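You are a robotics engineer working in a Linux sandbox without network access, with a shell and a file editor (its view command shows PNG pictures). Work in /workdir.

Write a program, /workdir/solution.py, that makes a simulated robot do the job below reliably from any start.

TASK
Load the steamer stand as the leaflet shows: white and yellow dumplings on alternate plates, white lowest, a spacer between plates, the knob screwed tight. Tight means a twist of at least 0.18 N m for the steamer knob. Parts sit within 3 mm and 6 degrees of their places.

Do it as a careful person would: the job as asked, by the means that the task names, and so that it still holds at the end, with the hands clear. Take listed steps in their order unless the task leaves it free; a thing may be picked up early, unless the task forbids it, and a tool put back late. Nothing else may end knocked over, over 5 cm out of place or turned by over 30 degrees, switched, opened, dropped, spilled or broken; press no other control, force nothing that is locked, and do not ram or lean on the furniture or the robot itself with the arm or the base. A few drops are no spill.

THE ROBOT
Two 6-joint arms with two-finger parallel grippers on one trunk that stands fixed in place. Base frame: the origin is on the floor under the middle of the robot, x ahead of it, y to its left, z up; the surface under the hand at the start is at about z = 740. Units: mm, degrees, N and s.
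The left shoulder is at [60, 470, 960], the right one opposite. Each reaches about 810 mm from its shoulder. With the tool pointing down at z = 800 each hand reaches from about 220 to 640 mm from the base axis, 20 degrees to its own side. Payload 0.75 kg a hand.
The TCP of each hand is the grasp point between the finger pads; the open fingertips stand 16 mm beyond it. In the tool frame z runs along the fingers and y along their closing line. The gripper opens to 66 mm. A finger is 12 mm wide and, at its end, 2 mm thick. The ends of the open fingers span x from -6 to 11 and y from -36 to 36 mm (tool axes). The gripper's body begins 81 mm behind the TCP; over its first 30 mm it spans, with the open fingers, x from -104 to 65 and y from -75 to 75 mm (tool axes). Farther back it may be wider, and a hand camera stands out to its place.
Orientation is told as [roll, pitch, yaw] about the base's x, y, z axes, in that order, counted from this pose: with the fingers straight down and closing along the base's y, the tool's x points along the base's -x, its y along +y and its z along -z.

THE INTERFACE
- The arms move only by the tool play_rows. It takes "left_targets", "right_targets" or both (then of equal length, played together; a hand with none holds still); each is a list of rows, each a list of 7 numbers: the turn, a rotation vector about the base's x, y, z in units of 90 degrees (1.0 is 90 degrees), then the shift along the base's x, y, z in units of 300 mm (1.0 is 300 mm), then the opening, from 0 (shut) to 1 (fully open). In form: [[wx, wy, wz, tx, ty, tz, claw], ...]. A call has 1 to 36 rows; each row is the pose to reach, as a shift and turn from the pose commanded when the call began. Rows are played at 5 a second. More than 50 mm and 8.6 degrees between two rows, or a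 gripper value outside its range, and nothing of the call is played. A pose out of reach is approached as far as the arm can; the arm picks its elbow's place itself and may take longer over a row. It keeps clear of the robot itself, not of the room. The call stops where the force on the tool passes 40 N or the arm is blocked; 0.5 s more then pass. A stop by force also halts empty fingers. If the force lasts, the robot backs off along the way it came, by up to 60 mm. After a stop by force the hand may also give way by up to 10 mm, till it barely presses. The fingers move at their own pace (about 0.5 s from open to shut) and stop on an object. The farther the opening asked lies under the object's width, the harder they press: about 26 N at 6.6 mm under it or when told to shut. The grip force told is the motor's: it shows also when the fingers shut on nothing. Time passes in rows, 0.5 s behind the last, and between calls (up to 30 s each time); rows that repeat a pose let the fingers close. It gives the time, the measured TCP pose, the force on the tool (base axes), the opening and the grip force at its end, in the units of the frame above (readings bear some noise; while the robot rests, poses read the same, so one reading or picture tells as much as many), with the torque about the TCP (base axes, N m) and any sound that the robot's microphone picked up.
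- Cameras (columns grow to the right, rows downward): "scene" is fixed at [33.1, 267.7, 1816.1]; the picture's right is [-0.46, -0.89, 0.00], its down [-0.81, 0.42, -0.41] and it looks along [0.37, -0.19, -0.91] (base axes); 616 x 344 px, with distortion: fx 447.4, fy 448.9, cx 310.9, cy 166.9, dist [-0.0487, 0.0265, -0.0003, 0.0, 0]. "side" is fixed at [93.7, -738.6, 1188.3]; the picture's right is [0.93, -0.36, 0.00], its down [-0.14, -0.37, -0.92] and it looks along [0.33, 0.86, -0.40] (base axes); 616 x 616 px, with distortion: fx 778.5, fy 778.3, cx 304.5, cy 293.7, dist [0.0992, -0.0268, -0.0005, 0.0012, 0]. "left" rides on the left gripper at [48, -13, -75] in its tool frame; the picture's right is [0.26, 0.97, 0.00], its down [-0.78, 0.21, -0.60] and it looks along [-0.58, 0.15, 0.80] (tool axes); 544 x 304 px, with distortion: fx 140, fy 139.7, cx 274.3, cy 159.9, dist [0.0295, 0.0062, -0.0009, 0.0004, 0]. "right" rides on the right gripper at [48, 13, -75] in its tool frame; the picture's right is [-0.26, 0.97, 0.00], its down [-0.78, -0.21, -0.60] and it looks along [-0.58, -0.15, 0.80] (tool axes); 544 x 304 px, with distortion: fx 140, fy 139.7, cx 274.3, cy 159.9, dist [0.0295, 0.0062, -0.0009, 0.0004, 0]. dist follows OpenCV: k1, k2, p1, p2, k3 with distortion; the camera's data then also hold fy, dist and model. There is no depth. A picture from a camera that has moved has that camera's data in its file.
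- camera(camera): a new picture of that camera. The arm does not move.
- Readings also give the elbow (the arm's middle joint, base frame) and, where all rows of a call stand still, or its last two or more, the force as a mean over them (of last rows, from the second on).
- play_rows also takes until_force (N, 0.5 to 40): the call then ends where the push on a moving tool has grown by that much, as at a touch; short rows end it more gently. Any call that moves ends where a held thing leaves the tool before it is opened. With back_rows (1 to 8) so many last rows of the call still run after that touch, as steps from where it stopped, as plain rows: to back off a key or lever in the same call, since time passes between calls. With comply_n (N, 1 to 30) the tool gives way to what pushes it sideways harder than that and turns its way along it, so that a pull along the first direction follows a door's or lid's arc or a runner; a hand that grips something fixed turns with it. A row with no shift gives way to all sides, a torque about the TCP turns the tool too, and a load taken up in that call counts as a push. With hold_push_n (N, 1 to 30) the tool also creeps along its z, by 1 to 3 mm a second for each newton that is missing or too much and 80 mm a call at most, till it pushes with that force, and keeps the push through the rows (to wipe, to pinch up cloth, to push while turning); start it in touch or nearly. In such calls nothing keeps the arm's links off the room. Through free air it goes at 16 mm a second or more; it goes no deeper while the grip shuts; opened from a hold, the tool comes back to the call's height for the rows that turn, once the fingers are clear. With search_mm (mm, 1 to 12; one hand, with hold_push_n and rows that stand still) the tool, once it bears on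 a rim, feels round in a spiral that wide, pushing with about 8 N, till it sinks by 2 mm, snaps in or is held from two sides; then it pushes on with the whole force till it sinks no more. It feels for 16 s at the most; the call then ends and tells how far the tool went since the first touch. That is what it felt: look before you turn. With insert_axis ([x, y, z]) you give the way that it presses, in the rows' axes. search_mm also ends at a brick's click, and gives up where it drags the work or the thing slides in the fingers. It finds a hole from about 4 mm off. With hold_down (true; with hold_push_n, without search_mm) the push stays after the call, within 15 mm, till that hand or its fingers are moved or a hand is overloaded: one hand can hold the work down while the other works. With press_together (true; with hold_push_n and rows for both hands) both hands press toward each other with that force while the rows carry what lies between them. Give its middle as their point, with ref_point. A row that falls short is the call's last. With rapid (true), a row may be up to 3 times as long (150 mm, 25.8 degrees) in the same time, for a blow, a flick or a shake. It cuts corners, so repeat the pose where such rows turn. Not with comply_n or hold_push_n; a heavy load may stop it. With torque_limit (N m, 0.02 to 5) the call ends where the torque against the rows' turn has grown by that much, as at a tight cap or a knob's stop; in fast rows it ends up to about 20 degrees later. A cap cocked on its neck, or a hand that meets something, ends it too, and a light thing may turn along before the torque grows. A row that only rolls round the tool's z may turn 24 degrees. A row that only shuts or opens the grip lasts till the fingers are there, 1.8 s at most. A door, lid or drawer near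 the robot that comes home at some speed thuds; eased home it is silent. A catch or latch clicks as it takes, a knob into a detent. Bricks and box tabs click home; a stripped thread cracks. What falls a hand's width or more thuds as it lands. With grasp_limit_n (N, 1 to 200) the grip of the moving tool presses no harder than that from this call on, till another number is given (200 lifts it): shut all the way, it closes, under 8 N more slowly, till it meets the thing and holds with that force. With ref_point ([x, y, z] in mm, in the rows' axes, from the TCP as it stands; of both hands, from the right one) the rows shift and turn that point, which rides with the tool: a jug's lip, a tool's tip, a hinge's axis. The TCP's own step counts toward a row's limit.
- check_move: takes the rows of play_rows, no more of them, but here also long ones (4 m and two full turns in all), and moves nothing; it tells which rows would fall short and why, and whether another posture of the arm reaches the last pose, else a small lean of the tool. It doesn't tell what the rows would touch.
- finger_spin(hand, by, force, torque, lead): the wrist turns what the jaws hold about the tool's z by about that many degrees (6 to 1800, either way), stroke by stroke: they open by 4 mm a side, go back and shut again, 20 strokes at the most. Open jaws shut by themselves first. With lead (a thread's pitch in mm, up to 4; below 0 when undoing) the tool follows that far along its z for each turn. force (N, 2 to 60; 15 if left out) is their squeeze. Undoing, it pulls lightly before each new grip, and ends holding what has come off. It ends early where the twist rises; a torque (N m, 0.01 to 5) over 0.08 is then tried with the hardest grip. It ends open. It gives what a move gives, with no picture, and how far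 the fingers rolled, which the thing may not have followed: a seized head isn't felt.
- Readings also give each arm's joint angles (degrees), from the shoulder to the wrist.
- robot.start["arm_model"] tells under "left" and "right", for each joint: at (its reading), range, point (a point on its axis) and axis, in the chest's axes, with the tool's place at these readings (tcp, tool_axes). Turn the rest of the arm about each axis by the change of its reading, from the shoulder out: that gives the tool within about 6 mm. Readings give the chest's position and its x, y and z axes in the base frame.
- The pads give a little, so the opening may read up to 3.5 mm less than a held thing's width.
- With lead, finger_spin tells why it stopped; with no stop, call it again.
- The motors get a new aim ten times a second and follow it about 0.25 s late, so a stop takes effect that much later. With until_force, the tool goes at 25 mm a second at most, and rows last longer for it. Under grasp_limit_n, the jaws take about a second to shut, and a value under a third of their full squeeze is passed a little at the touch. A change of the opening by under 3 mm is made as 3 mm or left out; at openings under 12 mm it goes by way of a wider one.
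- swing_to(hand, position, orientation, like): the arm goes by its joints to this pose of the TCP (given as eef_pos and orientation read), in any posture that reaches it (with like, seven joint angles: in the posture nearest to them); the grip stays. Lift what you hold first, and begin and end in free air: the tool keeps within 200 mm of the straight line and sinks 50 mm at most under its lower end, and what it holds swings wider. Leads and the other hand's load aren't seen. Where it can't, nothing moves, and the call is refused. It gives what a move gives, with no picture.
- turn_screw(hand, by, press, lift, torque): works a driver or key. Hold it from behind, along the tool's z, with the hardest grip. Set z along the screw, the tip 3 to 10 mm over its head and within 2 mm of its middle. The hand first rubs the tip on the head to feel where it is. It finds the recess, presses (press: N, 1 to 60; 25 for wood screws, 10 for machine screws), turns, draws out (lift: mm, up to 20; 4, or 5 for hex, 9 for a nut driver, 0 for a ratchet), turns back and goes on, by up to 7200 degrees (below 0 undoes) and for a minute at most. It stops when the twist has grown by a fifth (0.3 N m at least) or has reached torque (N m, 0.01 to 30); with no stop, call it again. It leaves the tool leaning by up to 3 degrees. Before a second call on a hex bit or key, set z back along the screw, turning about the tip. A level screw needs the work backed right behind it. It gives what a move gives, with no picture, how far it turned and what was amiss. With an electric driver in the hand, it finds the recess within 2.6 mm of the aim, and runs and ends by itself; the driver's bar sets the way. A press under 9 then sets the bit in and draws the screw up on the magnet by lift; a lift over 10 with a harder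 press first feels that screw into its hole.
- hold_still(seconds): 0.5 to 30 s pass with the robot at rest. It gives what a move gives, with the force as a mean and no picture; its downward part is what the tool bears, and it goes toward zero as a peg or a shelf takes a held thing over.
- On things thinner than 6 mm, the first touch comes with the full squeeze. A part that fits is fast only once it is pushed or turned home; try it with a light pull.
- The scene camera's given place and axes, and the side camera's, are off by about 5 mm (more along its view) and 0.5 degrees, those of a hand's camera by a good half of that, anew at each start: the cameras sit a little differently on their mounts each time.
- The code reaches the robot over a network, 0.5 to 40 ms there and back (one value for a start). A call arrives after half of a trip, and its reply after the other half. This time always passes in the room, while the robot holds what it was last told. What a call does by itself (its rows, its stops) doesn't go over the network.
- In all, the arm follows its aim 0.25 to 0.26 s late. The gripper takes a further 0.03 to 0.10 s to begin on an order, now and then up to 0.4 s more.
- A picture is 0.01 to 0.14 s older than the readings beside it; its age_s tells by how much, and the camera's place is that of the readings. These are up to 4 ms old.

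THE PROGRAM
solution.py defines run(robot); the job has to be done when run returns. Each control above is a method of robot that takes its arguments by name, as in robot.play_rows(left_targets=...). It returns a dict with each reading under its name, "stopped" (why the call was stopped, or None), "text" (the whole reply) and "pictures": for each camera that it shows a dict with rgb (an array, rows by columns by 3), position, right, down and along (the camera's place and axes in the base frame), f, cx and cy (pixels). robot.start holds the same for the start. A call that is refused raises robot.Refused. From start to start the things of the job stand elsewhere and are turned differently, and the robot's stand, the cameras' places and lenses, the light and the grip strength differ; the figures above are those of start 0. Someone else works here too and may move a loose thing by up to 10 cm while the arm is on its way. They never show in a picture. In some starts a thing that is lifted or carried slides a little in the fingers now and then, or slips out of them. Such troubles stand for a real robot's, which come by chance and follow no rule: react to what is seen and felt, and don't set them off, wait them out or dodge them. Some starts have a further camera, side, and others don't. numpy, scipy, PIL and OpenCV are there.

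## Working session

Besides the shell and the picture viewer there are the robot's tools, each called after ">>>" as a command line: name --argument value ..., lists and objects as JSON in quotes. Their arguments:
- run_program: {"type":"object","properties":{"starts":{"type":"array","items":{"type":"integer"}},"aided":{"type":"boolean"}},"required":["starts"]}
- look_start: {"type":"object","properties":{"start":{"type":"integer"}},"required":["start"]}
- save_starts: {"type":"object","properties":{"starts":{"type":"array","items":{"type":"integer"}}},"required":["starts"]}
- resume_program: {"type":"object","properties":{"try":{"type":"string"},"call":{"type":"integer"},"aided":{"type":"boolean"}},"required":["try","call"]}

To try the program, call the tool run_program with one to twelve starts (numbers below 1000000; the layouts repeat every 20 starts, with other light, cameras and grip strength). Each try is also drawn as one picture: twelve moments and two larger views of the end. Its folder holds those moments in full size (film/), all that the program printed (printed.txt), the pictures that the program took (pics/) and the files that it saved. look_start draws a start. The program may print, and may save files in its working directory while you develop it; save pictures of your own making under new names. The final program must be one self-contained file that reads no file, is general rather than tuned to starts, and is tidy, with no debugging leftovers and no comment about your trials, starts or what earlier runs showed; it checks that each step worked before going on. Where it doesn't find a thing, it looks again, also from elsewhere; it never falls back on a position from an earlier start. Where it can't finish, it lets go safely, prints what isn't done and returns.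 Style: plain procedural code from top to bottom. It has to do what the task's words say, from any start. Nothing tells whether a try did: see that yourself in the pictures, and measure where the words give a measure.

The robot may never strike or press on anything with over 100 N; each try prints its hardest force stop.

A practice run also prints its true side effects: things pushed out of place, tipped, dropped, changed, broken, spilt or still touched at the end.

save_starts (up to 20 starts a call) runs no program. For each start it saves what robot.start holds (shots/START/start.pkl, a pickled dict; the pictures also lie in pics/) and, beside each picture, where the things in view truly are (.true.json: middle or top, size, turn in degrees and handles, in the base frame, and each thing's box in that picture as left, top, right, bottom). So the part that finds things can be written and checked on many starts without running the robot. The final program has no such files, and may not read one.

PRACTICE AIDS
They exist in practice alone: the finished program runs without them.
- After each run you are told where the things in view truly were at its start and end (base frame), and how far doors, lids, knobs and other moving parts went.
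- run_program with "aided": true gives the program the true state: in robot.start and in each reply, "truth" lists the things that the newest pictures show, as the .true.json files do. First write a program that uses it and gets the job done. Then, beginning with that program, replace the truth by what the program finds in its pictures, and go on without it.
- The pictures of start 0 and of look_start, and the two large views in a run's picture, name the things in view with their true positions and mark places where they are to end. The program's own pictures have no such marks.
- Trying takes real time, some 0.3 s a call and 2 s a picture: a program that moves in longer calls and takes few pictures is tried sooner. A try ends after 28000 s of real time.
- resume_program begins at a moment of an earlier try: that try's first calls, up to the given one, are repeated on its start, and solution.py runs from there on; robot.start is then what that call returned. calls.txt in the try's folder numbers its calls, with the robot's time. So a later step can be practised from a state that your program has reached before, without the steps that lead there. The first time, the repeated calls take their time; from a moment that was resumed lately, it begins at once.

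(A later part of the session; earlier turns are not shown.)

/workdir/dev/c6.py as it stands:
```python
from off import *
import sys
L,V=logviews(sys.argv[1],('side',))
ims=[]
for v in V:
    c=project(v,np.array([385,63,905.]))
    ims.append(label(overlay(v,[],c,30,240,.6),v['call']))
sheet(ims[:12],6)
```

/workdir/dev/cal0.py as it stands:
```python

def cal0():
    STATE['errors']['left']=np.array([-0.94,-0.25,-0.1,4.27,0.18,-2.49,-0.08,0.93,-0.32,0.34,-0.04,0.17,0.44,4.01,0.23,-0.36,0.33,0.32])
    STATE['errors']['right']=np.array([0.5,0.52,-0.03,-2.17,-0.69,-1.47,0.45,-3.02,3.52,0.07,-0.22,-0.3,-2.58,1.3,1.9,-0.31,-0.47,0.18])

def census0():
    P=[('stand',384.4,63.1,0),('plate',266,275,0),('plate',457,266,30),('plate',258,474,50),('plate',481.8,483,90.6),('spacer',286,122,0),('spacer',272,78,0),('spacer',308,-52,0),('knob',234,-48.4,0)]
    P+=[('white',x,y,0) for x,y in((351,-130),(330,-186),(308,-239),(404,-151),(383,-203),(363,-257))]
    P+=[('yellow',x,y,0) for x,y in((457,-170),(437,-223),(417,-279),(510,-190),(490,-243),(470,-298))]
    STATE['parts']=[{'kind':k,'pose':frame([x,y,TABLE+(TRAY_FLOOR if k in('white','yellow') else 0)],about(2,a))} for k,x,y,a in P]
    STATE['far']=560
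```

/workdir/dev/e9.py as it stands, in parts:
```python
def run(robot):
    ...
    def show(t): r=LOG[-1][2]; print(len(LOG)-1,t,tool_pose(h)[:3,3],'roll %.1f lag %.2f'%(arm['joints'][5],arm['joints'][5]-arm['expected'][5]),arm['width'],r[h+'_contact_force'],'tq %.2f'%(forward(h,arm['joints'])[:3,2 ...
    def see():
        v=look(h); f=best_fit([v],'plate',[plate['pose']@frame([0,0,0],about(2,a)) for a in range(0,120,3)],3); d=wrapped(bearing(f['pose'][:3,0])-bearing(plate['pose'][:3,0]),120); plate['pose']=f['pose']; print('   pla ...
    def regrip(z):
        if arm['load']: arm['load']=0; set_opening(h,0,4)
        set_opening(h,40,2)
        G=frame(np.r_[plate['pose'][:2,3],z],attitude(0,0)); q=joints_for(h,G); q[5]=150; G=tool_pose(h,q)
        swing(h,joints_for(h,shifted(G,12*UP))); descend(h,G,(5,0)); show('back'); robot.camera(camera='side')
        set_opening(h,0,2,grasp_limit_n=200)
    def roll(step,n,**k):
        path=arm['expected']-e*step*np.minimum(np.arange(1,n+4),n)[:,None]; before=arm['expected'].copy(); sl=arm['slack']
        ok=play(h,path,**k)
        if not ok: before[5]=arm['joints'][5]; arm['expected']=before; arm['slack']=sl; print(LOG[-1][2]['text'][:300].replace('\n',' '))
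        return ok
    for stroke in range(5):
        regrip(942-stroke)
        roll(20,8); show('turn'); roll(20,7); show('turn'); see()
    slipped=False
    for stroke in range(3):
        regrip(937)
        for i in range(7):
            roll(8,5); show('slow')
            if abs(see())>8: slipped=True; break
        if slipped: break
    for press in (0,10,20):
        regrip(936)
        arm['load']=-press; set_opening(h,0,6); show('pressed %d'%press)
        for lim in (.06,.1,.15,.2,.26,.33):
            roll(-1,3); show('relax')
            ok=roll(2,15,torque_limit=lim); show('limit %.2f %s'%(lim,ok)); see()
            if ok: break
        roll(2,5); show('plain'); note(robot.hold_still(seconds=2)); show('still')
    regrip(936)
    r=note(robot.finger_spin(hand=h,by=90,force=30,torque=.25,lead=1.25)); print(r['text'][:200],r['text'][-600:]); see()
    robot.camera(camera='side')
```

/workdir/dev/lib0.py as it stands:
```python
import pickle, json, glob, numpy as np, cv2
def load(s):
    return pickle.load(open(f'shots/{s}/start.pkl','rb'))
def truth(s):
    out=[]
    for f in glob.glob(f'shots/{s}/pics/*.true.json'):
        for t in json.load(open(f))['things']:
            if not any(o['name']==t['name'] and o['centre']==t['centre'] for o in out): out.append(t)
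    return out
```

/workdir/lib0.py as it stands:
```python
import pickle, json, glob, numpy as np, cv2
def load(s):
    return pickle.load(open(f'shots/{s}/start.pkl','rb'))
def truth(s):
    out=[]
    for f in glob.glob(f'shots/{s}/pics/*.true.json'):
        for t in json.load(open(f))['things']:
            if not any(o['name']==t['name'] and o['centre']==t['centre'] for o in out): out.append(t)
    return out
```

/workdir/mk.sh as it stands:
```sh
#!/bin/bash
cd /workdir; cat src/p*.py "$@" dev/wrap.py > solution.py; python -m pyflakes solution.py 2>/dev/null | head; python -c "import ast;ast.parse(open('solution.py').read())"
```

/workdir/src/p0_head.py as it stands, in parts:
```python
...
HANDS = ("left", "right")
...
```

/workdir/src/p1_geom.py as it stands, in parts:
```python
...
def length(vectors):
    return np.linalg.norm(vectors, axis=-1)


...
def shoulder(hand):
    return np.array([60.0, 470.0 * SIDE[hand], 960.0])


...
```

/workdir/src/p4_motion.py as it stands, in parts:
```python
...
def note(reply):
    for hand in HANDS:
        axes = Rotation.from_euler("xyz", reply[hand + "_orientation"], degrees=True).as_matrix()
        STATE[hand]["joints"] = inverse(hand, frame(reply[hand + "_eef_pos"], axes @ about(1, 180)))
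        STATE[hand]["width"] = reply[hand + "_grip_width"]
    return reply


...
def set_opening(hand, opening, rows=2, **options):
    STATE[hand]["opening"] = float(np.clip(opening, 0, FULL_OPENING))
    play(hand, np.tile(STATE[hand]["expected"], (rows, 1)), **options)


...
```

```bash
cd /workdir && cat runs/013_start0/printed.txt | head -70; python dev/c6.py 013
```

```text
7 back [384.16  63.6  941.69] roll 150.1 lag 0.07 40.3 [-11.7, 15.6, -4.1] tq -0.02 lean 179.9
10 turn [383.58  62.49 941.25] roll -9.6 lag 0.34 26.5 [-11.4, 13.4, -0.4] tq -0.06 lean 179.7
11 turn [382.75  62.59 940.71] roll -149.7 lag 0.30 26.5 [3.9, -6.6, 9.7] tq -0.04 lean 179.6
   plate [383.85  62.87 875.46] turned -2.1 0.76
20 back [383.16  62.79 939.61] roll 150.1 lag 0.04 40.3 [-7.9, 11.3, -0.9] tq 0.05 lean 179.9
23 turn [382.94  62.87 936.88] roll -9.7 lag 0.24 26.5 [-3.3, 5.7, 2.9] tq -0.10 lean 179.6
24 turn [383.14  62.68 936.56] roll -149.5 lag 0.50 26.5 [-7.4, 10.8, 0.6] tq -0.07 lean 179.5
   plate [383.59  62.9  875.45] turned 0.0 0.73
32 back [384.9   62.61 940.5 ] roll 150.1 lag 0.03 39.5 [-0.1, -0.7, 3.1] tq -0.02 lean 179.7
35 turn [384.11  60.64 939.92] roll -9.6 lag 0.42 26.5 [6.7, -11.8, 11.9] tq -0.06 lean 179.4
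36 turn [384.01  61.59 939.18] roll -149.8 lag 0.23 26.5 [-7.0, 6.9, 0.6] tq -0.08 lean 179.6
   plate [383.3   62.1  875.37] turned 0.0 0.72
45 back [383.17  62.2  939.09] roll 150.1 lag 0.03 40.3 [13.1, -18.5, 1.2] tq 0.02 lean 180.0
48 turn [381.9   64.77 938.84] roll -9.6 lag 0.36 26.5 [-2.0, 2.0, -3.9] tq -0.05 lean 179.5
49 turn [382.75  63.19 938.58] roll -149.7 lag 0.29 26.5 [3.9, -4.7, -3.0] tq -0.01 lean 179.9
   plate [382.52  63.68 875.57] turned -38.6 0.77
57 back [383.34  64.87 936.23] roll 149.9 lag -0.05 40.3 [4.1, -5.5, 2.6] tq -0.06 lean 179.8
60 turn [382.15  63.58 935.88] roll -9.8 lag 0.27 26.5 [0.0, -1.4, -1.0] tq -0.05 lean 179.8
61 turn [382.02  64.96 935.23] roll -149.8 lag 0.27 26.5 [-1.6, 1.3, 0.2] tq -0.03 lean 179.8
   plate [382.86  64.55 875.49] turned -2.9 0.75
68 back [383.04  63.67 937.28] roll 149.8 lag -0.12 40.5 [12.9, -17.6, 1.1] tq 0.01 lean 179.8
71 slow [381.64  64.16 937.2 ] roll 110.2 lag 0.29 26.5 [9.1, -11.9, 0.9] tq -0.05 lean 179.9
   plate [382.91  65.04 875.58] turned -0.1 0.69
73 slow [381.22  64.85 936.99] roll 70.3 lag 0.43 26.5 [-0.5, 1.2, 0.5] tq -0.03 lean 179.9
   plate [382.9   64.94 875.58] turned -0.3 0.73
75 slow [381.71  65.45 936.75] roll 30.0 lag 0.10 26.5 [-1.0, 1.5, -3.6] tq -0.04 lean 179.8
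   plate [382.92  65.04 875.54] turned -0.3 0.67
77 slow [381.49  66.43 936.85] roll -9.9 lag 0.20 26.5 [-6.4, 9.3, -7.2] tq 0.02 lean 179.6
   plate [381.74  64.79 875.3 ] turned 0.4 0.76
79 slow [381.82  65.84 936.87] roll -50.0 lag 0.06 26.5 [7.6, -11.3, -1.0] tq -0.02 lean 179.8
   plate [381.01  64.24 875.12] turned -25.6 0.81
85 back [379.51  64.55 935.89] roll 149.9 lag -0.05 40.3 [11.7, -17.2, 0.4] tq -0.02 lean 179.9
88 pressed 0 [380.11  64.76 936.17] roll 150.0 lag 0.02 26.5 [7.5, -10.0, -0.6] tq 0.03 lean 179.8
89 relax [381.13  65.45 935.87] roll 152.7 lag -0.23 26.5 [5.7, -7.0, 0.2] tq 0.07 lean 179.8
90 limit 0.06 True [379.89  65.94 936.04] roll 123.2 lag 0.28 26.5 [-1.8, 4.2, -5.7] tq -0.05 lean 179.8
   plate [379.64  65.68 875.62] turned -26.4 0.70
92 plain [379.59  65.84 935.95] roll 113.0 lag 0.02 26.5 [-2.6, 0.6, -3.5] tq 0.02 lean 179.8
93 still [379.49  65.74 935.95] roll 113.0 lag 0.04 26.5 [-2.1, 1.9, -3.4] tq -0.01 lean 179.8
97 back [380.11  65.13 934.98] roll 149.9 lag -0.05 40.3 [1.2, -2.9, 5.1] tq -0.00 lean 179.9
100 pressed 10 [379.41  65.21 933.72] roll 149.8 lag -0.13 26.5 [8.4, -12.1, 17.0] tq -0.01 lean 179.9
101 relax [379.41  65.21 933.72] roll 152.6 lag -0.34 26.5 [-5.6, 8.1, 7.6] tq 0.02 lean 179.8
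102 limit 0.06 True [379.1   65.2  933.52] roll 123.2 lag 0.19 26.5 [7.2, -11.6, 17.6] tq -0.06 lean 179.8
   plate [379.33  65.83 875.54] turned -10.1 0.70
104 plain [378.99  65.21 933.6 ] roll 112.9 lag -0.04 26.5 [7.1, -11.5, 16.4] tq -0.05 lean 179.7
105 still [378.99  65.21 933.6 ] roll 112.7 lag -0.24 26.5 [7.7, -11.3, 17.0] tq 0.00 lean 179.7
110 back [379.8   66.04 935.98] roll 150.2 lag 0.12 39.5 [1.8, -1.8, 5.5] tq 0.04 lean 179.9
113 pressed 20 [379.7   66.13 935.56] roll 150.1 lag 0.04 26.5 [-5.5, 6.3, 19.9] tq -0.01 lean 179.9
114 relax [379.79  66.04 935.56] roll 152.5 lag -0.55 26.5 [-9.8, 11.7, 18.0] tq 0.03 lean 179.9
115 limit 0.06 True [379.8   65.82 934.79] roll 123.1 lag 0.03 26.5 [2.6, -3.3, 25.2] tq -0.05 lean 180.0
   plate [379.38  65.75 875.49] turned -0.1 0.72
117 plain [379.8   65.83 934.67] roll 113.3 lag 0.19 26.5 [-3.9, 5.8, 20.2] tq -0.06 lean 179.9
118 still [379.8   65.83 934.67] roll 113.3 lag 0.19 26.5 [-5.5, 6.3, 20.6] tq -0.06 lean 179.9
127 back [378.88  65.74 936.57] roll 149.9 lag -0.06 40.5 [-1.2, 2.0, -2.5] tq 0.06 lean 179.8
clock: 464.9
left_eef_pos: [381.3, 63.6, 933.2]
left_orientation: [2.7, -3.9, 6.2]
left_contact_force: [5.9, -8.2, 0.9]
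left_mean force: [6.01, -7.8, 1.33]
left_ft_torque: [0.23, 0.05, 0.03]
left_grip idth: 41.4
left_grasp_force: 0.0
left_joint angles: [53.5, 35.2, 0.0, 62.1, -4.7, 83.1, 60.3]
left_elbow: [192.1, 292.2, 1171.2]
right_eef_pos: [382.9, -585.6, 1026.0]
right_orientation: [13.9, 15.0, -156.0]
right_contact_force: [7.4, -1.6, 0.5]
right_mean force: [8.09, -1.94, 0.23]
right_ft_torque: [-0.04, -0.11, -0.02]
right_grip_width: 26.5
right_grasp_force: 0.1
```

View /workdir/v/a.png

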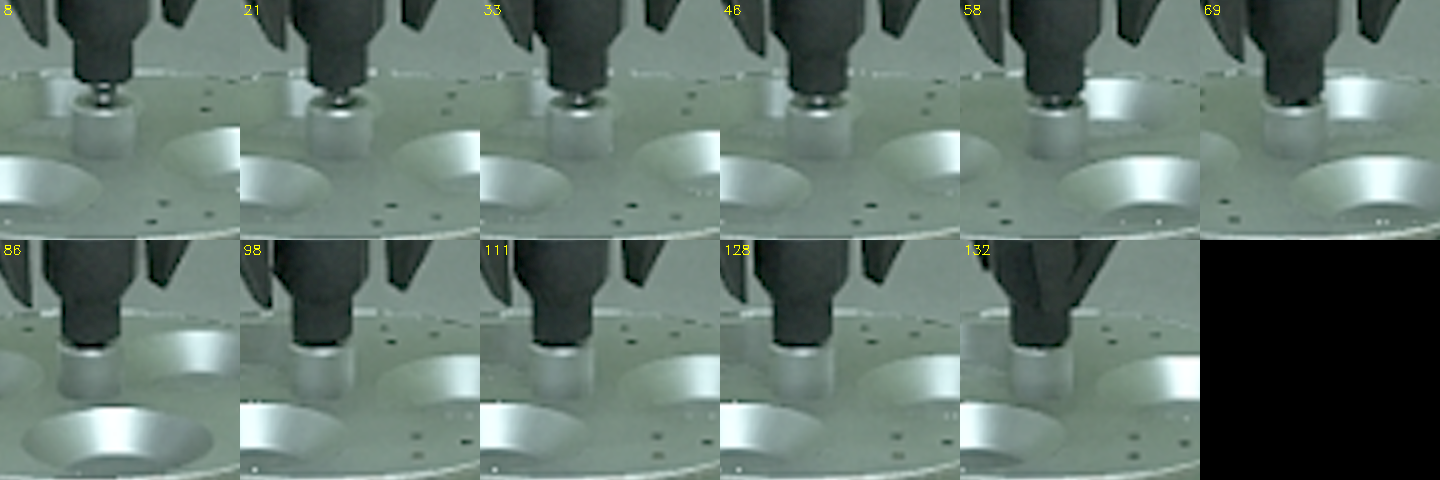

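```bash
cd /workdir && python - <<'E'
s=open('dev/e9.py').read()
i=s.index("    for stroke in range(5):")
s=s[:i]+'''    for stroke in range(5):
        regrip(942-stroke); arm['load']=-8; set_opening(h,0,3)
        roll(20,8); show('turn'); roll(20,7); show('turn'); see()
    slipped=False
    for stroke in range(4):
        regrip(938); arm['load']=-15; set_opening(h,0,4)
        for i in range(7):
            ok=roll(5,8,torque_limit=.1); show('slow %s'%ok)
            if abs(see())>8 or not ok: slipped=True; break
        if slipped: break
    for press in (5,15,25):
        regrip(937)
        arm['load']=-press; set_opening(h,0,6); show('pressed %d'%press)
        for lim in (.06,.1,.15,.2,.26,.33):
            roll(-1,2); show('relax')
            ok=roll(2,15,torque_limit=lim); show('limit %.2f %s'%(lim,ok)); see()
            if ok: break
        roll(2,5); show('plain'); note(robot.hold_still(seconds=2)); show('still')
    regrip(936)
    r=note(robot.finger_spin(hand=h,by=90,force=30,torque=.25,lead=1.0)); print(r['text'][:200],r['text'][-200:]); see()
    robot.camera(camera='side')
'''
open('dev/e9.py','w').write(s)
E
./mk.sh dev/cal0.py dev/e9.py
```

```text
(no output)
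```

>>> resume_program --try "010_start0" --call 186 --aided true

```text
start 0: the program ran to its end; ended at 619 s after 223 calls; force stops 0; side effects: ds knob is still touched; picture: runs/014_start0/film.png
truly, at the start (base frame, mm): steamer stand middle [384.0, 64.0, 826.0], turned -95.0 degrees; steamer plate middle [266.0, 275.0, 754.0], turned -90.0 degrees; white dumpling middle [351.0, -130.0, 759.0], turned 5.0 degrees; white dumpling middle [330.0, -186.0, 759.0], turned 31.0 degrees; white dumpling middle [308.0, -239.0, 759.0], turned -72.0 degrees; brass spacer middle [286.0, 122.0, 750.0], turned -115.0 degrees; steamer plate middle [457.0, 266.0, 754.0], turned -60.0 degrees; yellow dumpling middle [457.0, -170.0, 759.0], turned -18.0 degrees; yellow dumpling middle [437.0, -223.0, 759.0], turned -177.0 degrees; yellow dumpling middle [417.0, -279.0, 759.0], turned 103.0 degrees; brass spacer middle [272.0, 78.0, 750.0], turned -75.0 degrees; steamer plate middle [258.0, 474.0, 754.0], turned -40.0 degrees; white dumpling middle [404.0, -151.0, 759.0], turned -142.0 degrees; white dumpling middle [383.0, -203.0, 759.0], turned -8.0 degrees; white dumpling middle [363.0, -257.0, 759.0], turned 32.0 degrees; brass spacer middle [308.0, -52.0, 750.0], turned -90.0 degrees
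truly, at the end (base frame, mm): steamer stand middle [375.0, 74.0, 829.0], turned -170.0 degrees; steamer plate middle [378.0, 72.0, 766.0], turned -135.0 degrees; white dumpling middle [351.0, -130.0, 759.0], turned 5.0 degrees; white dumpling middle [330.0, -186.0, 759.0], turned 31.0 degrees; white dumpling middle [308.0, -239.0, 759.0], turned -72.0 degrees; steamer plate middle [376.0, 74.0, 808.0], turned 175.0 degrees; yellow dumpling middle [457.0, -170.0, 759.0], turned -18.0 degrees; yellow dumpling middle [437.0, -223.0, 759.0], turned -177.0 degrees; yellow dumpling middle [417.0, -279.0, 759.0], turned 103.0 degrees; steamer plate middle [375.0, 75.0, 849.0], turned 104.0 degrees; white dumpling middle [404.0, -151.0, 759.0], turned -142.0 degrees; white dumpling middle [383.0, -203.0, 759.0], turned -8.0 degrees; white dumpling middle [363.0, -257.0, 759.0], turned 32.0 degrees; steamer plate middle [374.0, 76.0, 891.0], turned 164.0 degrees; yellow dumpling middle [513.0, -190.0, 759.0], turned 53.0 degrees; yellow dumpling middle [491.0, -245.0, 759.0], turned -62.0 degrees
380.33  68.59 874.96] turned -1.1 0.73
202 relax [379.76  68.98 933.34] roll 153.8 lag 0.26 26.5 [-4.1, 5.2, -2.9] tq 0.23 lean 179.7
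  [call 203 play_rows stopped: stopped in row 4 (left hand): the torque grew by the amount asked; the commanded pose is now the measured one]
clock: 564.5 left_eef_pos: [383.4, 67.3, 930.3] left_orientation: [-3.8, -2.8, 97.8] left_contact_force: [3.3, -2.7, 2.5] left_ft_torque: [-0.09, 0.22, -0.25] left_grip_width: 26.5 left_grasp_force: 26.0 left_joint angles: [53.0, 35.0, 0.0, 63.1, -4.7, 82.4, 151.4] left_elbow: [193.1, 293.0, 1171.8]
203 limit 0.20 False [380.77  69.37 933.35] roll 151.4 lag 0.00 26.5 [3.3, -2.7, 2.5] tq 0.26 lean 179.6
   plate [380.89  69.04 875.12] turned -1.8 0.73
205 relax [380.66  69.29 933.3 ] roll 153.6 lag 0.22 26.5 [0.6, 0.9, -1.1] tq 0.27 lean 179.6
  [call 206 play_rows stopped: stopped in row 4 (left hand): the torque grew by the amount asked; the commanded pose is now the measured one]
clock: 567.6 left_eef_pos: [384.2, 68.2, 930.2] left_orientation: [-3.6, -2.9, 95.6] left_contact_force: [3.3, -3.6, 1.2] left_ft_torque: [-0.04, 0.26, -0.19] left_grip_width: 26.5 left_grasp_force: 26.2 left_joint angles: [52.9, 35.0, 0.0, 63.1, -4.6, 82.4, 149.0] left_elbow: [193.0, 294.2, 1172.1]
206 limit 0.26 False [381.58  70.25 933.27] roll 149.0 lag 0.00 26.5 [3.3, -3.6, 1.2] tq 0.20 lean 179.6
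   plate [381.91  70.35 875.18] turned -1.9 0.73
208 relax [381.58  70.26 933.24] roll 150.9 lag -0.14 26.5 [-3.3, 4.2, -1.1] tq 0.23 lean 179.7
209 limit 0.33 True [382.41  72.28 933.58] roll 121.4 lag 0.37 26.5 [-9.1, 10.5, -6.1] tq -0.20 lean 177.7
   plate [382.43  72.18 875.15] turned -18.6 0.73
211 plain [382.14  72.5  933.63] roll 111.5 lag 0.48 26.5 [-9.2, 10.9, -5.8] tq -0.27 lean 176.9
212 still [382.13  72.49 933.63] roll 111.0 lag -0.03 26.5 [-8.7, 11.1, -5.6] tq -0.21 lean 176.8
218 back [382.29  71.97 936.23] roll 150.0 lag -0.02 40.3 [2.3, -2.3, 5.1] tq -0.01 lean 179.9
  [call 221 finger_spin stopped: the grip shut on nothing]
clock: 618.9
left_eef_pos: [398.3, 76.0, 940.9]
left_orientation: [2.9, -3.8, -0.1]
left_contact_force: [-1.9, 4.4, -3.2]
left_mean force: [-2.57, 4.81, -2.85]
left_ft_torque: [-0.26, -0.1, -0.03]
lef lbow: [39.2, -463.0, 1264.9]
chest position: [0.2, -0.1, 960.1]
chest axes: [[1.0, 0.0, -0.0001], [0.0, 1.0, 0.0], [0.0001, 0.0, 1.0]]
fingers rolled: 47.0
strokes: 2
stopped: the grip shut on nothing
   plate [381.75  71.35 875.23] turned -35.4 0.41
calls 224 pics 54 cpu 8
```

```bash
cd /workdir && cat runs/014_start0/printed.txt | cut -c1-170 | head -120; python dev/c6.py 014
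```

```text
5 back [384.38  62.54 943.08] roll 150.1 lag 0.06 40.3 [1.8, -1.5, 4.6] tq -0.03 lean 179.8
9 turn [384.48  63.22 941.17] roll -9.8 lag 0.19 26.5 [0.8, -0.4, 7.1] tq -0.08 lean 179.8
10 turn [384.38  62.9  940.81] roll -149.9 lag 0.06 26.5 [2.7, -2.9, 8.0] tq -0.03 lean 179.9
   plate [384.62  63.49 875.58] turned 0.5 0.74
19 back [385.25  64.58 939.65] roll 149.9 lag -0.05 40.3 [1.9, -1.7, -4.5] tq 0.05 lean 179.7
23 turn [382.58  62.07 939.68] roll -9.6 lag 0.43 26.5 [-8.7, 10.5, -0.4] tq -0.09 lean 179.7
24 turn [380.94  62.06 939.37] roll -149.9 lag 0.10 26.5 [-2.5, 0.3, 0.1] tq -0.06 lean 179.5
   plate [382.47  62.51 875.49] turned -5.5 0.74
33 back [383.66  62.81 940.37] roll 149.9 lag -0.08 40.3 [-7.0, 8.6, -0.2] tq -0.05 lean 179.9
37 turn [382.26  60.73 939.19] roll -9.9 lag 0.14 26.5 [3.7, -5.7, 12.3] tq -0.07 lean 179.9
38 turn [382.64  62.29 937.67] roll -149.8 lag 0.24 26.5 [-6.0, 8.9, 4.0] tq -0.04 lean 179.6
   plate [381.84  63.14 875.51] turned -0.0 0.72
45 back [382.04  63.85 937.62] roll 150.0 lag -0.01 40.5 [0.6, -1.3, 4.5] tq 0.05 lean 179.7
49 turn [381.02  63.45 936.51] roll -9.7 lag 0.29 26.5 [-1.9, 0.6, 8.4] tq -0.06 lean 179.6
50 turn [381.13  63.62 935.85] roll -149.9 lag 0.11 26.5 [-6.7, 9.5, 4.1] tq -0.05 lean 179.5
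   plate [381.61  63.61 875.46] turned -0.0 0.74
58 back [381.43  63.96 937.29] roll 150.0 lag 0.01 40.5 [-11.1, 16.4, -3.8] tq 0.02 lean 179.9
62 turn [381.43  62.78 936.97] roll -9.6 lag 0.37 26.5 [5.0, -7.6, 11.8] tq -0.07 lean 179.7
63 turn [380.93  63.53 936.45] roll -150.0 lag 0.01 26.5 [-11.5, 15.2, 0.4] tq -0.04 lean 179.5
   plate [381.6   63.5  875.36] turned -0.0 0.72
72 back [381.13  63.56 938.72] roll 150.0 lag 0.00 40.3 [-9.8, 12.8, -4.3] tq 0.01 lean 179.8
76 slow True [381.54  63.56 938.63] roll 110.4 lag 0.38 26.5 [-1.4, 2.1, 11.9] tq -0.10 lean 179.7
   plate [381.68  63.59 875.42] turned -0.0 0.72
78 slow True [381.73  63.56 938.31] roll 70.0 lag 0.02 26.5 [-7.2, 9.6, 11.1] tq -0.08 lean 179.7
   plate [381.75  63.34 875.4 ] turned 0.0 0.65
80 slow True [381.74  63.36 938.11] roll 30.4 lag 0.43 26.5 [2.9, -4.5, 15.7] tq -0.06 lean 179.7
   plate [381.69  63.12 875.36] turned -0.0 0.68
82 slow True [381.64  63.17 937.92] roll -9.9 lag 0.13 26.5 [-6.0, 7.3, 10.2] tq -0.08 lean 179.8
   plate [381.68  63.45 875.43] turned 0.1 0.79
84 slow True [381.24  62.86 937.84] roll -49.7 lag 0.31 26.5 [-1.0, 0.1, 12.1] tq -0.07 lean 179.7
   plate [381.63  63.65 875.33] turned -0.0 0.72
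86 slow True [381.14  62.96 937.74] roll -89.8 lag 0.23 26.5 [-2.5, 2.4, 12.1] tq -0.10 lean 179.6
   plate [381.83  63.42 875.39] turned -0.0 0.78
88 slow True [381.13  63.15 937.53] roll -129.8 lag 0.19 26.5 [-2.8, 2.1, 11.9] tq -0.08 lean 179.6
   plate [381.93  63.17 875.4 ] turned -0.0 0.73
94 back [381.33  62.79 937.67] roll 150.2 lag 0.15 40.3 [1.1, -2.6, 5.0] tq 0.01 lean 179.8
98 slow True [381.14  62.76 936.93] roll 110.4 lag 0.31 26.5 [-0.7, 0.5, 15.9] tq -0.10 lean 179.8
   plate [381.98  63.29 875.33] turned 0.0 0.75
100 slow True [380.92  63.17 936.69] roll 70.4 lag 0.29 26.5 [1.3, -3.1, 18.9] tq -0.05 lean 179.7
   plate [381.72  63.32 875.43] turned 0.0 0.64
102 slow True [381.02  63.55 936.5 ] roll 30.3 lag 0.22 26.5 [1.4, -3.6, 19.1] tq -0.06 lean 179.6
   plate [381.79  63.32 875.37] turned -0.1 0.62
104 slow True [381.43  63.96 936.39] roll -9.7 lag 0.18 26.5 [-9.3, 12.0, 12.3] tq -0.10 lean 179.9
   plate [381.73  63.55 875.42] turned 0.0 0.82
106 slow True [381.93  63.96 936.07] roll -49.6 lag 0.31 26.5 [6.2, -7.6, 21.3] tq -0.06 lean 179.9
   plate [381.77  63.43 875.29] turned 0.0 0.70
108 slow True [382.24  63.57 935.97] roll -89.7 lag 0.23 26.5 [5.9, -6.8, 19.9] tq -0.06 lean 179.9
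   plate [381.79  63.46 875.38] turned 0.0 0.81
110 slow True [382.36  63.25 935.83] roll -130.0 lag -0.07 26.5 [-0.5, 1.8, 14.8] tq -0.02 lean 179.8
   plate [381.66  63.3  875.5 ] turned -0.1 0.72
117 back [381.43  63.18 936.78] roll 150.1 lag 0.07 40.3 [0.6, -0.4, 4.6] tq -0.00 lean 179.9
121 slow True [381.52  63.09 936.14] roll 110.2 lag 0.17 26.5 [5.7, -7.6, 18.4] tq -0.06 lean 179.7
   plate [381.84  63.26 875.41] turned 0.0 0.74
123 slow True [381.43  63.18 935.95] roll 70.5 lag 0.50 26.5 [8.3, -9.2, 22.5] tq -0.09 lean 179.8
   plate [381.73  63.13 875.45] turned -0.3 0.64
125 slow True [381.32  63.18 935.74] roll 30.7 lag 0.62 26.5 [-4.1, 5.6, 15.3] tq -0.18 lean 179.7
   plate [381.97  62.97 875.26] turned -0.9 0.66
127 slow True [381.32  63.48 934.85] roll -8.9 lag 1.09 26.5 [-3.7, 3.5, 12.9] tq -0.30 lean 179.8
   plate [381.7   63.3  875.23] turned -0.4 0.81
  [call 129 play_rows stopped: stopped in row 8 (left hand): the torque grew by the amount asked; the commanded pose is now the measured one]
clock: 467.0 left_eef_pos: [384.2, 61.2, 930.7] left_orientation: [3.2, 3.8, -97.7] left_contact_force: [1.0, -0.3, 2.0] left_ft_torque: [-0.06, 0.17, -0.33] left_grip_wi
129 slow False [381.62  63.37 933.74] roll -43.7 lag 0.00 26.5 [1.0, -0.3, 2.0] tq 0.33 lean 179.7
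   plate [381.68  63.26 875.14] turned -0.2 0.73
138 back [381.26  62.67 937.55] roll 150.0 lag 0.03 40.3 [-11.2, 15.1, -3.1] tq -0.00 lean 179.7
141 pressed 5 [380.87  62.36 937.48] roll 150.1 lag 0.04 26.5 [-3.9, 5.2, 6.4] tq 0.03 lean 179.7
142 relax [380.77  62.26 937.37] roll 151.0 lag -1.02 26.5 [-9.8, 11.6, 2.0] tq 0.25 lean 179.7
  [call 143 play_rows stopped: stopped in row 3 (left hand): the torque grew by the amount asked; the commanded pose is now the measured one]
clock: 486.6 left_eef_pos: [383.2, 59.5, 934.0] left_orientation: [-3.9, -2.3, 95.9] left_contact_force: [2.3, -2.3, 1.3] left_ft_torque: [0.19, 0.34, -0.34] left_grip_wi
143 limit 0.06 False [380.67  61.67 937.17] roll 149.9 lag 0.00 26.2 [2.3, -2.3, 1.3] tq 0.37 lean 179.7
   plate [380.96  63.96 875.24] turned 1.1 0.68
145 relax [380.88  61.19 937.06] roll 152.4 lag 0.55 26.2 [10.0, -11.5, 6.9] tq 0.16 lean 179.6
  [call 146 play_rows stopped: stopped in row 3 (left hand): the torque grew by the amount asked; the commanded pose is now the measured one]
clock: 489.3 left_eef_pos: [382.7, 58.1, 934.1] left_orientation: [-4.0, -2.0, 97.0] left_contact_force: [1.8, -1.7, -1.3] left_ft_torque: [0.16, 0.32, -0.14] left_grip_w
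146 limit 0.10 False [380.19  60.29 937.29] roll 151.1 lag 0.00 26.0 [1.8, -1.7, -1.3] tq 0.16 lean 179.5
   plate [380.42  63.99 875.03] turned -0.3 0.68
148 relax [380.68  60.31 937.36] roll 153.2 lag 0.12 25.8 [1.7, -1.1, 0.6] tq 0.19 lean 179.5
  [call 149 play_rows stopped: stopped in row 5 (left hand): the torque grew by the amount asked; the commanded pose is now the measured one]
clock: 492.8 left_eef_pos: [382.9, 58.1, 934.1] left_orientation: [-3.9, -2.3, 93.2] left_contact_force: [2.9, -3.0, 3.0] left_ft_torque: [0.2, 0.42, -0.06] left_grip_wid
149 limit 0.15 False [380.38  60.3  937.28] roll 147.3 lag 0.00 25.6 [2.9, -3.0, 3.0] tq 0.09 lean 179.5
   plate [380.76  65.33 874.99] turned -1.3 0.74
151 relax [380.28  60.1  937.37] roll 148.7 lag -0.56 25.6 [-3.6, 6.8, -2.9] tq 0.18 lean 179.5
152 limit 0.20 True [376.5   58.9  937.64] roll 119.6 lag 0.30 21.8 [-10.6, 9.8, -1.7] tq -0.05 lean 178.9
   plate [381.85  69.53 875.05] turned -6.1 0.74
  [call 154 play_rows stopped: stopped in row 7 (left hand): the held thing left the tool; the commanded pose is now the measured one]
clock: 503.8 left_eef_pos: [376.7, 54.3, 935.3] left_orientation: [-1.1, -3.2, 55.1] left_contact_force: [1.1, -3.4, 0.7] left_mean force: [-9.18, 8.78, -2.82] left_ft_to
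154 plain [374.22  56.41 938.83] roll 109.4 lag 0.00 0.0 [1.1, -3.4, 0.7] tq 0.03 lean 178.6
155 still [374.02  56.31 938.83] roll 109.5 lag 0.02 0.0 [1.0, -2.7, 1.9] tq 0.04 lean 178.6
160 back [382.31  69.42 938.34] roll 149.9 lag -0.09 39.9 [1.2, -2.9, 5.0] tq 0.03 lean 179.7
163 pressed 15 [381.2   69.2  937.68] roll 149.8 lag -0.14 26.2 [-6.0, 7.5, 14.4] tq -0.03 lean 179.8
164 relax [381.2   69.1  937.47] roll 151.2 lag -0.71 26.5 [3.9, -5.7, 18.6] tq 0.13 lean 179.8
  [call 165 play_rows stopped: stopped in row 3 (left hand): the torque grew by the amount asked; the commanded pose is now the measured one]
clock: 518.5 left_eef_pos: [383.5, 66.7, 934.3] left_orientation: [-4.0, -2.5, 96.6] left_contact_force: [2.2, -2.4, 4.3] left_ft_torque: [-0.06, 0.19, -0.25] left_grip_w
165 limit 0.06 False [380.89  68.81 937.35] roll 150.2 lag 0.00 26.2 [2.2, -2.4, 4.3] tq 0.26 lean 179.9
   plate [381.37  67.84 875.03] turned 1.6 0.73
167 relax [380.79  68.82 937.34] roll 152.0 lag -0.17 26.2 [-0.5, 1.9, 0.8] tq 0.26 lean 179.9
  [call 168 play_rows stopped: stopped in row 3 (left hand): the torque grew by the amount asked; the commanded pose is now the measured one]
clock: 521.3 left_eef_pos: [383.4, 66.7, 934.3] left_orientation: [-4.1, -2.5, 97.1] left_contact_force: [1.8, -1.9, 1.9] left_ft_torque: [0.05, 0.32, -0.3] left_grip_wid
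168 limit 0.10 False [380.78  68.82 937.33] roll 150.8 lag 0.00 26.2 [1.8, -1.9, 1.9] tq 0.32 lean 179.9
   plate [381.53  67.97 875.06] turned 0.2 0.70
170 relax [380.68  68.73 937.32] roll 153.2 lag 0.43 26.2 [-3.7, 6.3, -1.3] tq 0.27 lean 179.9
  [call 171 play_rows stopped: stopped in row 3 (left hand): the torque grew by the amount asked; the commanded pose is now the measured one]
clock: 524.0 left_eef_pos: [383.2, 66.8, 934.3] left_orientation: [-4.1, -2.6, 97.5] left_contact_force: [1.4, -0.3, -0.2] left_ft_torque: [-0.05, 0.28, -0.31] left_grip_
171 limit 0.15 False [380.57  68.92 937.31] roll 151.2 lag 0.00 26.2 [1.4, -0.3, -0.2] tq 0.32 lean 179.9
   plate [381.17  68.24 875.11] turned -2.1 0.73
173 relax [380.47  68.92 937.32] roll 153.3 lag 0.11 26.2 [1.1, -1.6, 0.1] tq 0.28 lean 179.9
  [call 174 play_rows stopped: stopped in row 3 (left hand): the torque grew by the amount asked; the commanded pose is now the measured one]
clock: 526.8 left_eef_pos: [383.1, 66.8, 934.3] left_orientation: [-4.2, -2.6, 98.0] left_contact_force: [2.8, -1.4, 1.5] left_ft_torque: [0.14, 0.33, -0.34] left_grip_wi
174 limit 0.20 False [380.47  68.93 937.29] roll 151.7 lag 0.00 26.2 [2.8, -1.4, 1.5] tq 0.37 lean 179.8
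   plate [381.19  67.78 875.23] turned 0.2 0.72
176 relax [380.47  68.83 937.4 ] roll 154.0 lag 0.30 26.2 [-3.6, 6.7, -2.6] tq 0.21 lean 179.8
  [call 177 play_rows stopped: stopped in row 4 (left hand): the torque grew by the amount asked; the commanded pose is now the measured one]
clock: 529.6 left_eef_pos: [383.0, 66.7, 934.3] left_orientation: [-4.2, -2.6, 98.2] left_contact_force: [0.6, 1.5, 0.3] left_ft_torque: [-0.09, 0.3, -0.34] left_grip_wid
177 limit 0.26 False [380.37  68.83 937.29] roll 152.0 lag 0.00 26.2 [0.6, 1.5, 0.3] tq 0.35 lean 179.8
   plate [380.96  67.8  875.25] turned -1.1 0.70
179 relax [380.37  68.74 937.4 ] roll 154.1 lag 0.11 26.2 [-1.6, 2.5, -1.1] tq 0.25 lean 179.8
180 limit 0.33 True [380.83  70.38 937.28] roll 125.2 lag 1.28 26.5 [-8.4, 11.4, -6.2] tq -0.21 lean 179.0
   plate [380.55  68.97 875.08] turned -5.1 0.66
182 plain [380.96  70.81 937.31] roll 114.7 lag 0.70 26.2 [-1.1, 1.9, -1.4] tq -0.15 lean 178.4
183 still [380.96  70.81 937.31] roll 114.5 lag 0.50 26.2 [-1.4, 1.9, -2.1] tq -0.11 lean 178.4
189 back [381.7   69.1  936.65] roll 149.8 lag -0.12 40.3 [1.8, -2.5, 4.5] tq -0.06 lean 180.0
```

```bash
cd /workdir && cat dev/b2.py dev/e2.py dev/b3.py; cat > dev/d1.py <<'E'
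from off import *
from lib0 import *
for s in range(20):
    T=truth(s); st=[t for t in T if 'stand' in t['name']][0]['centre']
    d={h:length(np.array(st[:2])-shoulder(h)[:2]) for h in HANDS}
    pl=sorted(round(length(np.array(t['centre'][:2])-shoulder('left')[:2])) for t in T if 'plate' in t['name'])
    du=[round(length(np.array(t['centre'][:2])-shoulder('right')[:2])) for t in T if 'dump' in t['name']]
    sp=[np.round(np.array(t['centre'][:2])-st[:2]).tolist() for t in T if 'spacer' in t['name']]
    print(s,np.round(st[:2]),'L %.0f R %.0f'%(d['left'],d['right']),pl,min(du),max(du),sp)
E
python dev/d1.py
```

```text
from off import *
import sys
fake_init(); STATE['errors']=pickle.load(open('dev/err0.pkl','rb'))
L=pickle.load(open('runs/004_start0/log.pkl','rb'))
V=[fake_look(r,t) for t,r,c in L if t in HANDS]
for h in HANDS:
    M=np.array(STATE[h]['mounts']); print(h,M[:,:3,3].mean(0),M[:,:3,3].std(0),turn_vector(M[:,:3,:3]@M[0,:3,:3].T).std(0))
V=[fake_look(r,t) for t,r,c in L if t in HANDS]
pl=np.array([(266,275,0),(457,266,30),(258,474,49.85),(481.75,483,90.65)],float)
for v in V: v['f0']=v['focal'].copy(); v['c0']=v['centre'].copy(); v['d0']=v['distortion'].copy()
z=np.r_[STATE['errors']['left'],STATE['errors']['right'],pl.ravel(),np.zeros(4),np.zeros(12),0]; z0=z.copy()
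def setv(z):
    for v in V:
        i=HANDS.index(v['camera']); e=z[18*i:18*i+18].copy(); q=v['joints']; T=forward(v['camera'],q)
        e[1]+=z[52+6*i]*(length((T[:3,3]-100*T[:3,2]-shoulder(v['camera']))[:2])-400)/200
        v['pose']=camera_pose(v,e); v['focal']=v['f0']*(1+z[48]/100); v['centre']=v['c0']+z[49:51]; v['distortion']=v['d0']+[z[51]/100,0,0,0,0]
    return [frame([x,y,TABLE],about(2,a)) for x,y,a in z[36:48].reshape(4,3)]
for intr in (0,1):
  for it in range(3):
    P=setv(z); obs=[]
    for v in V:
        for k,T in enumerate(P):
            places,px,n=outline('plate',T,v)
            if unit(v['pose'][:3,3]-T[:3,3])[2]<.5 or sample(v['free'],px).mean()<.3: continue
            steps=np.arange(-1.5,1.51,.05); st=edge_strength(v,'plate',px[:,None]+steps[:,None]*n[:,None],n[:,None]); st=cv2.GaussianBlur(st,(25,1),6)
            a=st.argmax(1); g=(a>0)&(a<len(steps)-1)&(st.max(1)>4)&(sample(v['free'],px)>.99); g[:36]=False
            H=apply(T,steam_holes()); loc=[apply(np.linalg.inv(T),places[g])]; tg=[px[g]+steps[a[g],None]*n[g]]; nn=[n[g]]; sw=[np.ones(g.sum())]
            if 'spots' not in v: hole_offsets(v,T,1.5)
            sh=grid(2,.25)[...,:2].reshape(-1,2)
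            for hl,u in zip(steam_holes(),project(v,H)):
                d=sample(v['spots'],u+sh)
                if d.max()<4 or sample(v['free'],u+sh).min()<.99: continue
                c=np.maximum(d-.6*d.max(),0); loc.append([hl,hl]); tg.append([u+c@sh/c.sum()]*2); nn.append(np.eye(2)*2.5); sw.append([0,0])
            obs.append((v,k,*map(np.concatenate,(loc,tg,nn,sw))))
    pr=1/np.r_[np.tile([1,1,1,4,2,2,3,3,3,.5,.5,.5,3,3,3,.6,.6,.6],2),np.tile([.3,.3,1],4),np.full(4,1 if intr else 1e-4),np.full(12,1 if intr else 1e-4),1]*.3
    def f(z):
        P=setv(z); return np.concatenate([((project(v,apply(P[k],loc))-tg)*nn).sum(1)+sw*z[-1] for v,k,loc,tg,nn,sw in obs]+[pr*(z-np.r_[np.zeros(36),z0[36:]])])
    r=f(z); J=np.stack([(f(z+1e-3*e)-r)/1e-3 for e in np.eye(len(z))],1); dz=0*z
    for k in range(6):
        w=1/(1+((r+J@dz)/.4)**2); w[-len(z):]=1; dz=-np.linalg.solve(J.T@(J*w[:,None]),J.T@(w*r))
    z=z+dz; r=f(z)[:-len(z)]; sw=np.concatenate([o[5] for o in obs])
  print('edge',1.5*np.median(abs(r[sw>0])),'dot',1.5*np.median(abs(r[sw==0]))/2.5,len(obs)); print(z[:18]); print(z[18:36]); print(z[36:48],z[48:52],z[[52,58,-1]])
  setv(z)
  def near(P,n):
    return [v for v in sorted(V,key=lambda v:length(v['pose'][:3,3]-P)) if 30<project(v,P)[0]<514 and 20<project(v,P)[1] and sample(v['free'],project(v,P)[None])[0]>.5][:n]
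  PROFILE['hub']=[(9,28.9),(9,29)]; PROFILE['wb']=[(16,0),(16,.01)]; PROFILE['tip']=[(3.2,0),(3.2,.01)]; PROFILE['base']=[(66,0),(66,.01)]; PROFILE['bore']=[(4.8,0),(4.8,.01)]
  for kind,P in [('spacer',(286,122,740)),('spacer',(308,-52,740)),('bore',(286,122,760)),('bore',(457,266,769)),('knob',(233,-46,740)),('yellow',(437,-223,744)),('white',(404,-151,744)),('stand',(384,64,740)),('hub',(457,266,740)),('wb',(309,275,746.5)),('tip',(384,64,913)),('base',(384,64,746))]:
    vs=near(np.array(P,float),14)
    f=fit(vs,kind,frame(P),[5,5,5,0,0,0],(2,1.5,1.5,1.5)); print(kind,f['pose'][:3,3],round(f['share'],2),'single',np.std([fit([v],kind,f['pose'],[5,5,0,0,0,0],(1.5,1.5))['pose'][:2,3] for v in vs],0))
def run(robot):
    init(robot)
    rng=np.random.default_rng(0)
    T=robot.start['truth']
    st=np.array([t['centre'] for t in T if 'stand' in t['name']][0])
    jmove('right',[250,-500,1000],tool(180,0))
    for h in ('left','right'):
        s=SIDE[h]
        Q=[]
        while len(Q)<30:
            p=np.array([st[0]+rng.uniform(-150,40),st[1]+(rng.uniform(-20,400) if h=='left' else rng.uniform(-250,60)),rng.uniform(830,950)])
            if abs(p[1]-st[1])<200: p[2]=rng.uniform(945,970)
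            az=np.degrees(np.arctan2(*(p-shoulder(h))[1::-1]))
            R=tool(az+rng.uniform(-150,150),rng.choice([0,20,40]))
            q=ik(h,p,R)
            if q is None or abs(q[5])>165 or q[2]>150 or q[2]<30 or abs(q[3])>100 or not 15<q[4]<115 or (p-200*R[:,2])[0]>st[0]+30: continue
            Q.append((q[5],p,R))
        Q.sort(key=lambda a:a[0])
        for _,p,R in Q:
            line(h,[*S[h][0][:2],1000],hold=0)
            if ik(h,np.array([*p[:2],1000]),R) is None: continue
            jmove(h,[*p[:2],1000],R,hold=0)
            line(h,p,hold=2)
            print(h,*err(h),S['r'][h+'_contact_force'])
            pic(h); pic('side')
        line(h,[*S[h][0][:2],1000],hold=0)
        jmove(h,[150,s*750,1000],tool(180,0))
    pic('scene')
    save()
from off import *
from lib0 import *
import time
ims=[]
for s in range(20):
    fake_init(); d=load(s); T=truth(s); v=fake_look(d,'scene'); t=time.time(); print('==',s)
    for kind in COUNT:
        D=detect(v,kind,(450,0),650,COUNT[kind]+(24 if kind in('white','spacer') else 8))
        tr=np.array([t['centre'][:2] for t in T if kind in t['name']]).reshape(-1,2)
        o=[]
        for p in D[:COUNT[kind]+3]:
            m=middle(p); hit=len(tr) and length(tr-m[:2]).min()<25
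            o.append(f"{'*' if hit else '(%d,%d)'%tuple(m[:2])}{p['score']:.2f}/{p['likeness']:.2f}{'L' if lean(p['pose'])>45 else ''}".replace('0.','.'))
        if s%3==1: print(' ',kind,' '.join(o))
print(time.time()-t)
0 [384.  64.] L 519 R 625 [198, 284, 446] 339 498 [[-98.0, 58.0], [-112.0, 14.0], [-76.0, -116.0]]
1 [471.  15.] L 613 R 636 [264, 357, 509] 313 467 [[-147.0, -23.0], [-193.0, 45.0], [-202.0, 5.0]]
2 [516.   1.] L 654 R 656 [313, 392, 571] 331 494 [[-231.0, 109.0], [-158.0, 75.0], [-123.0, -91.0]]
3 [459.  15.] L 605 R 628 [253, 351, 502] 360 512 [[-192.0, 79.0], [-154.0, 20.0], [-197.0, 10.0]]
4 [448. -59.] L 656 R 565 [281, 391, 547] 299 443 [[-184.0, 125.0], [-194.0, 61.0], [-212.0, 19.0]]
5 [520.  22.] L 642 R 674 [313, 392, 559] 342 500 [[-123.0, 16.0], [-106.0, 72.0], [-191.0, 35.0]]
6 [546. -39.] L 704 R 650 [362, 462, 614] 427 554 [[-213.0, 55.0], [-115.0, -10.0], [-150.0, 74.0]]
7 [489.  14.] L 626 R 647 [306, 392, 546] 328 482 [[-188.0, 70.0], [-117.0, 97.0], [-130.0, 12.0]]
8 [524. -31.] L 683 R 639 [370, 462, 614] 435 598 [[-196.0, -18.0], [-108.0, -36.0], [-126.0, 61.0]]
9 [419. -40.] L 624 R 560 [281, 388, 528] 296 456 [[-174.0, 55.0], [-108.0, 16.0], [-79.0, -109.0]]
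10 [572.  56.] L 658 R 734 [353, 406, 591] 477 641 [[-233.0, 106.0], [-131.0, 66.0], [-204.0, 40.0]]
11 [ 503. -145.] L 758 R 549 [364, 500, 673] 290 433 [[-202.0, 103.0], [-75.0, 111.0], [-173.0, -25.0]]
12 [472.  29.] L 604 R 647 [308, 392, 546] 397 514 [[-178.0, -9.0], [-153.0, 71.0], [-111.0, 21.0]]
13 [530. -54.] L 704 R 628 [364, 461, 642] 365 524 [[-189.0, 95.0], [-122.0, 39.0], [-192.0, 1.0]]
14 [426. -49.] L 635 R 558 [264, 389, 547] 327 490 [[-162.0, 104.0], [-121.0, 104.0], [-177.0, 27.0]]
15 [550.  32.] L 657 R 702 [357, 432, 599] 407 568 [[-181.0, 91.0], [-110.0, -110.0], [-126.0, -9.0]]
16 [419.  24.] L 573 R 611 [216, 320, 463] 337 501 [[-154.0, 41.0], [-103.0, 45.0], [-197.0, -33.0]]
17 [566.  -9.] L 697 R 685 [374, 462, 612] 468 623 [[-104.0, -55.0], [-207.0, 28.0], [-114.0, 34.0]]
18 [484. -32.] L 657 R 610 [281, 391, 533] 371 518 [[-234.0, 67.0], [-128.0, -7.0], [-158.0, -55.0]]
19 [514.  45.] L 622 R 687 [293, 364, 529] 355 513 [[-132.0, 21.0], [-130.0, 67.0], [-124.0, -77.0]]
```

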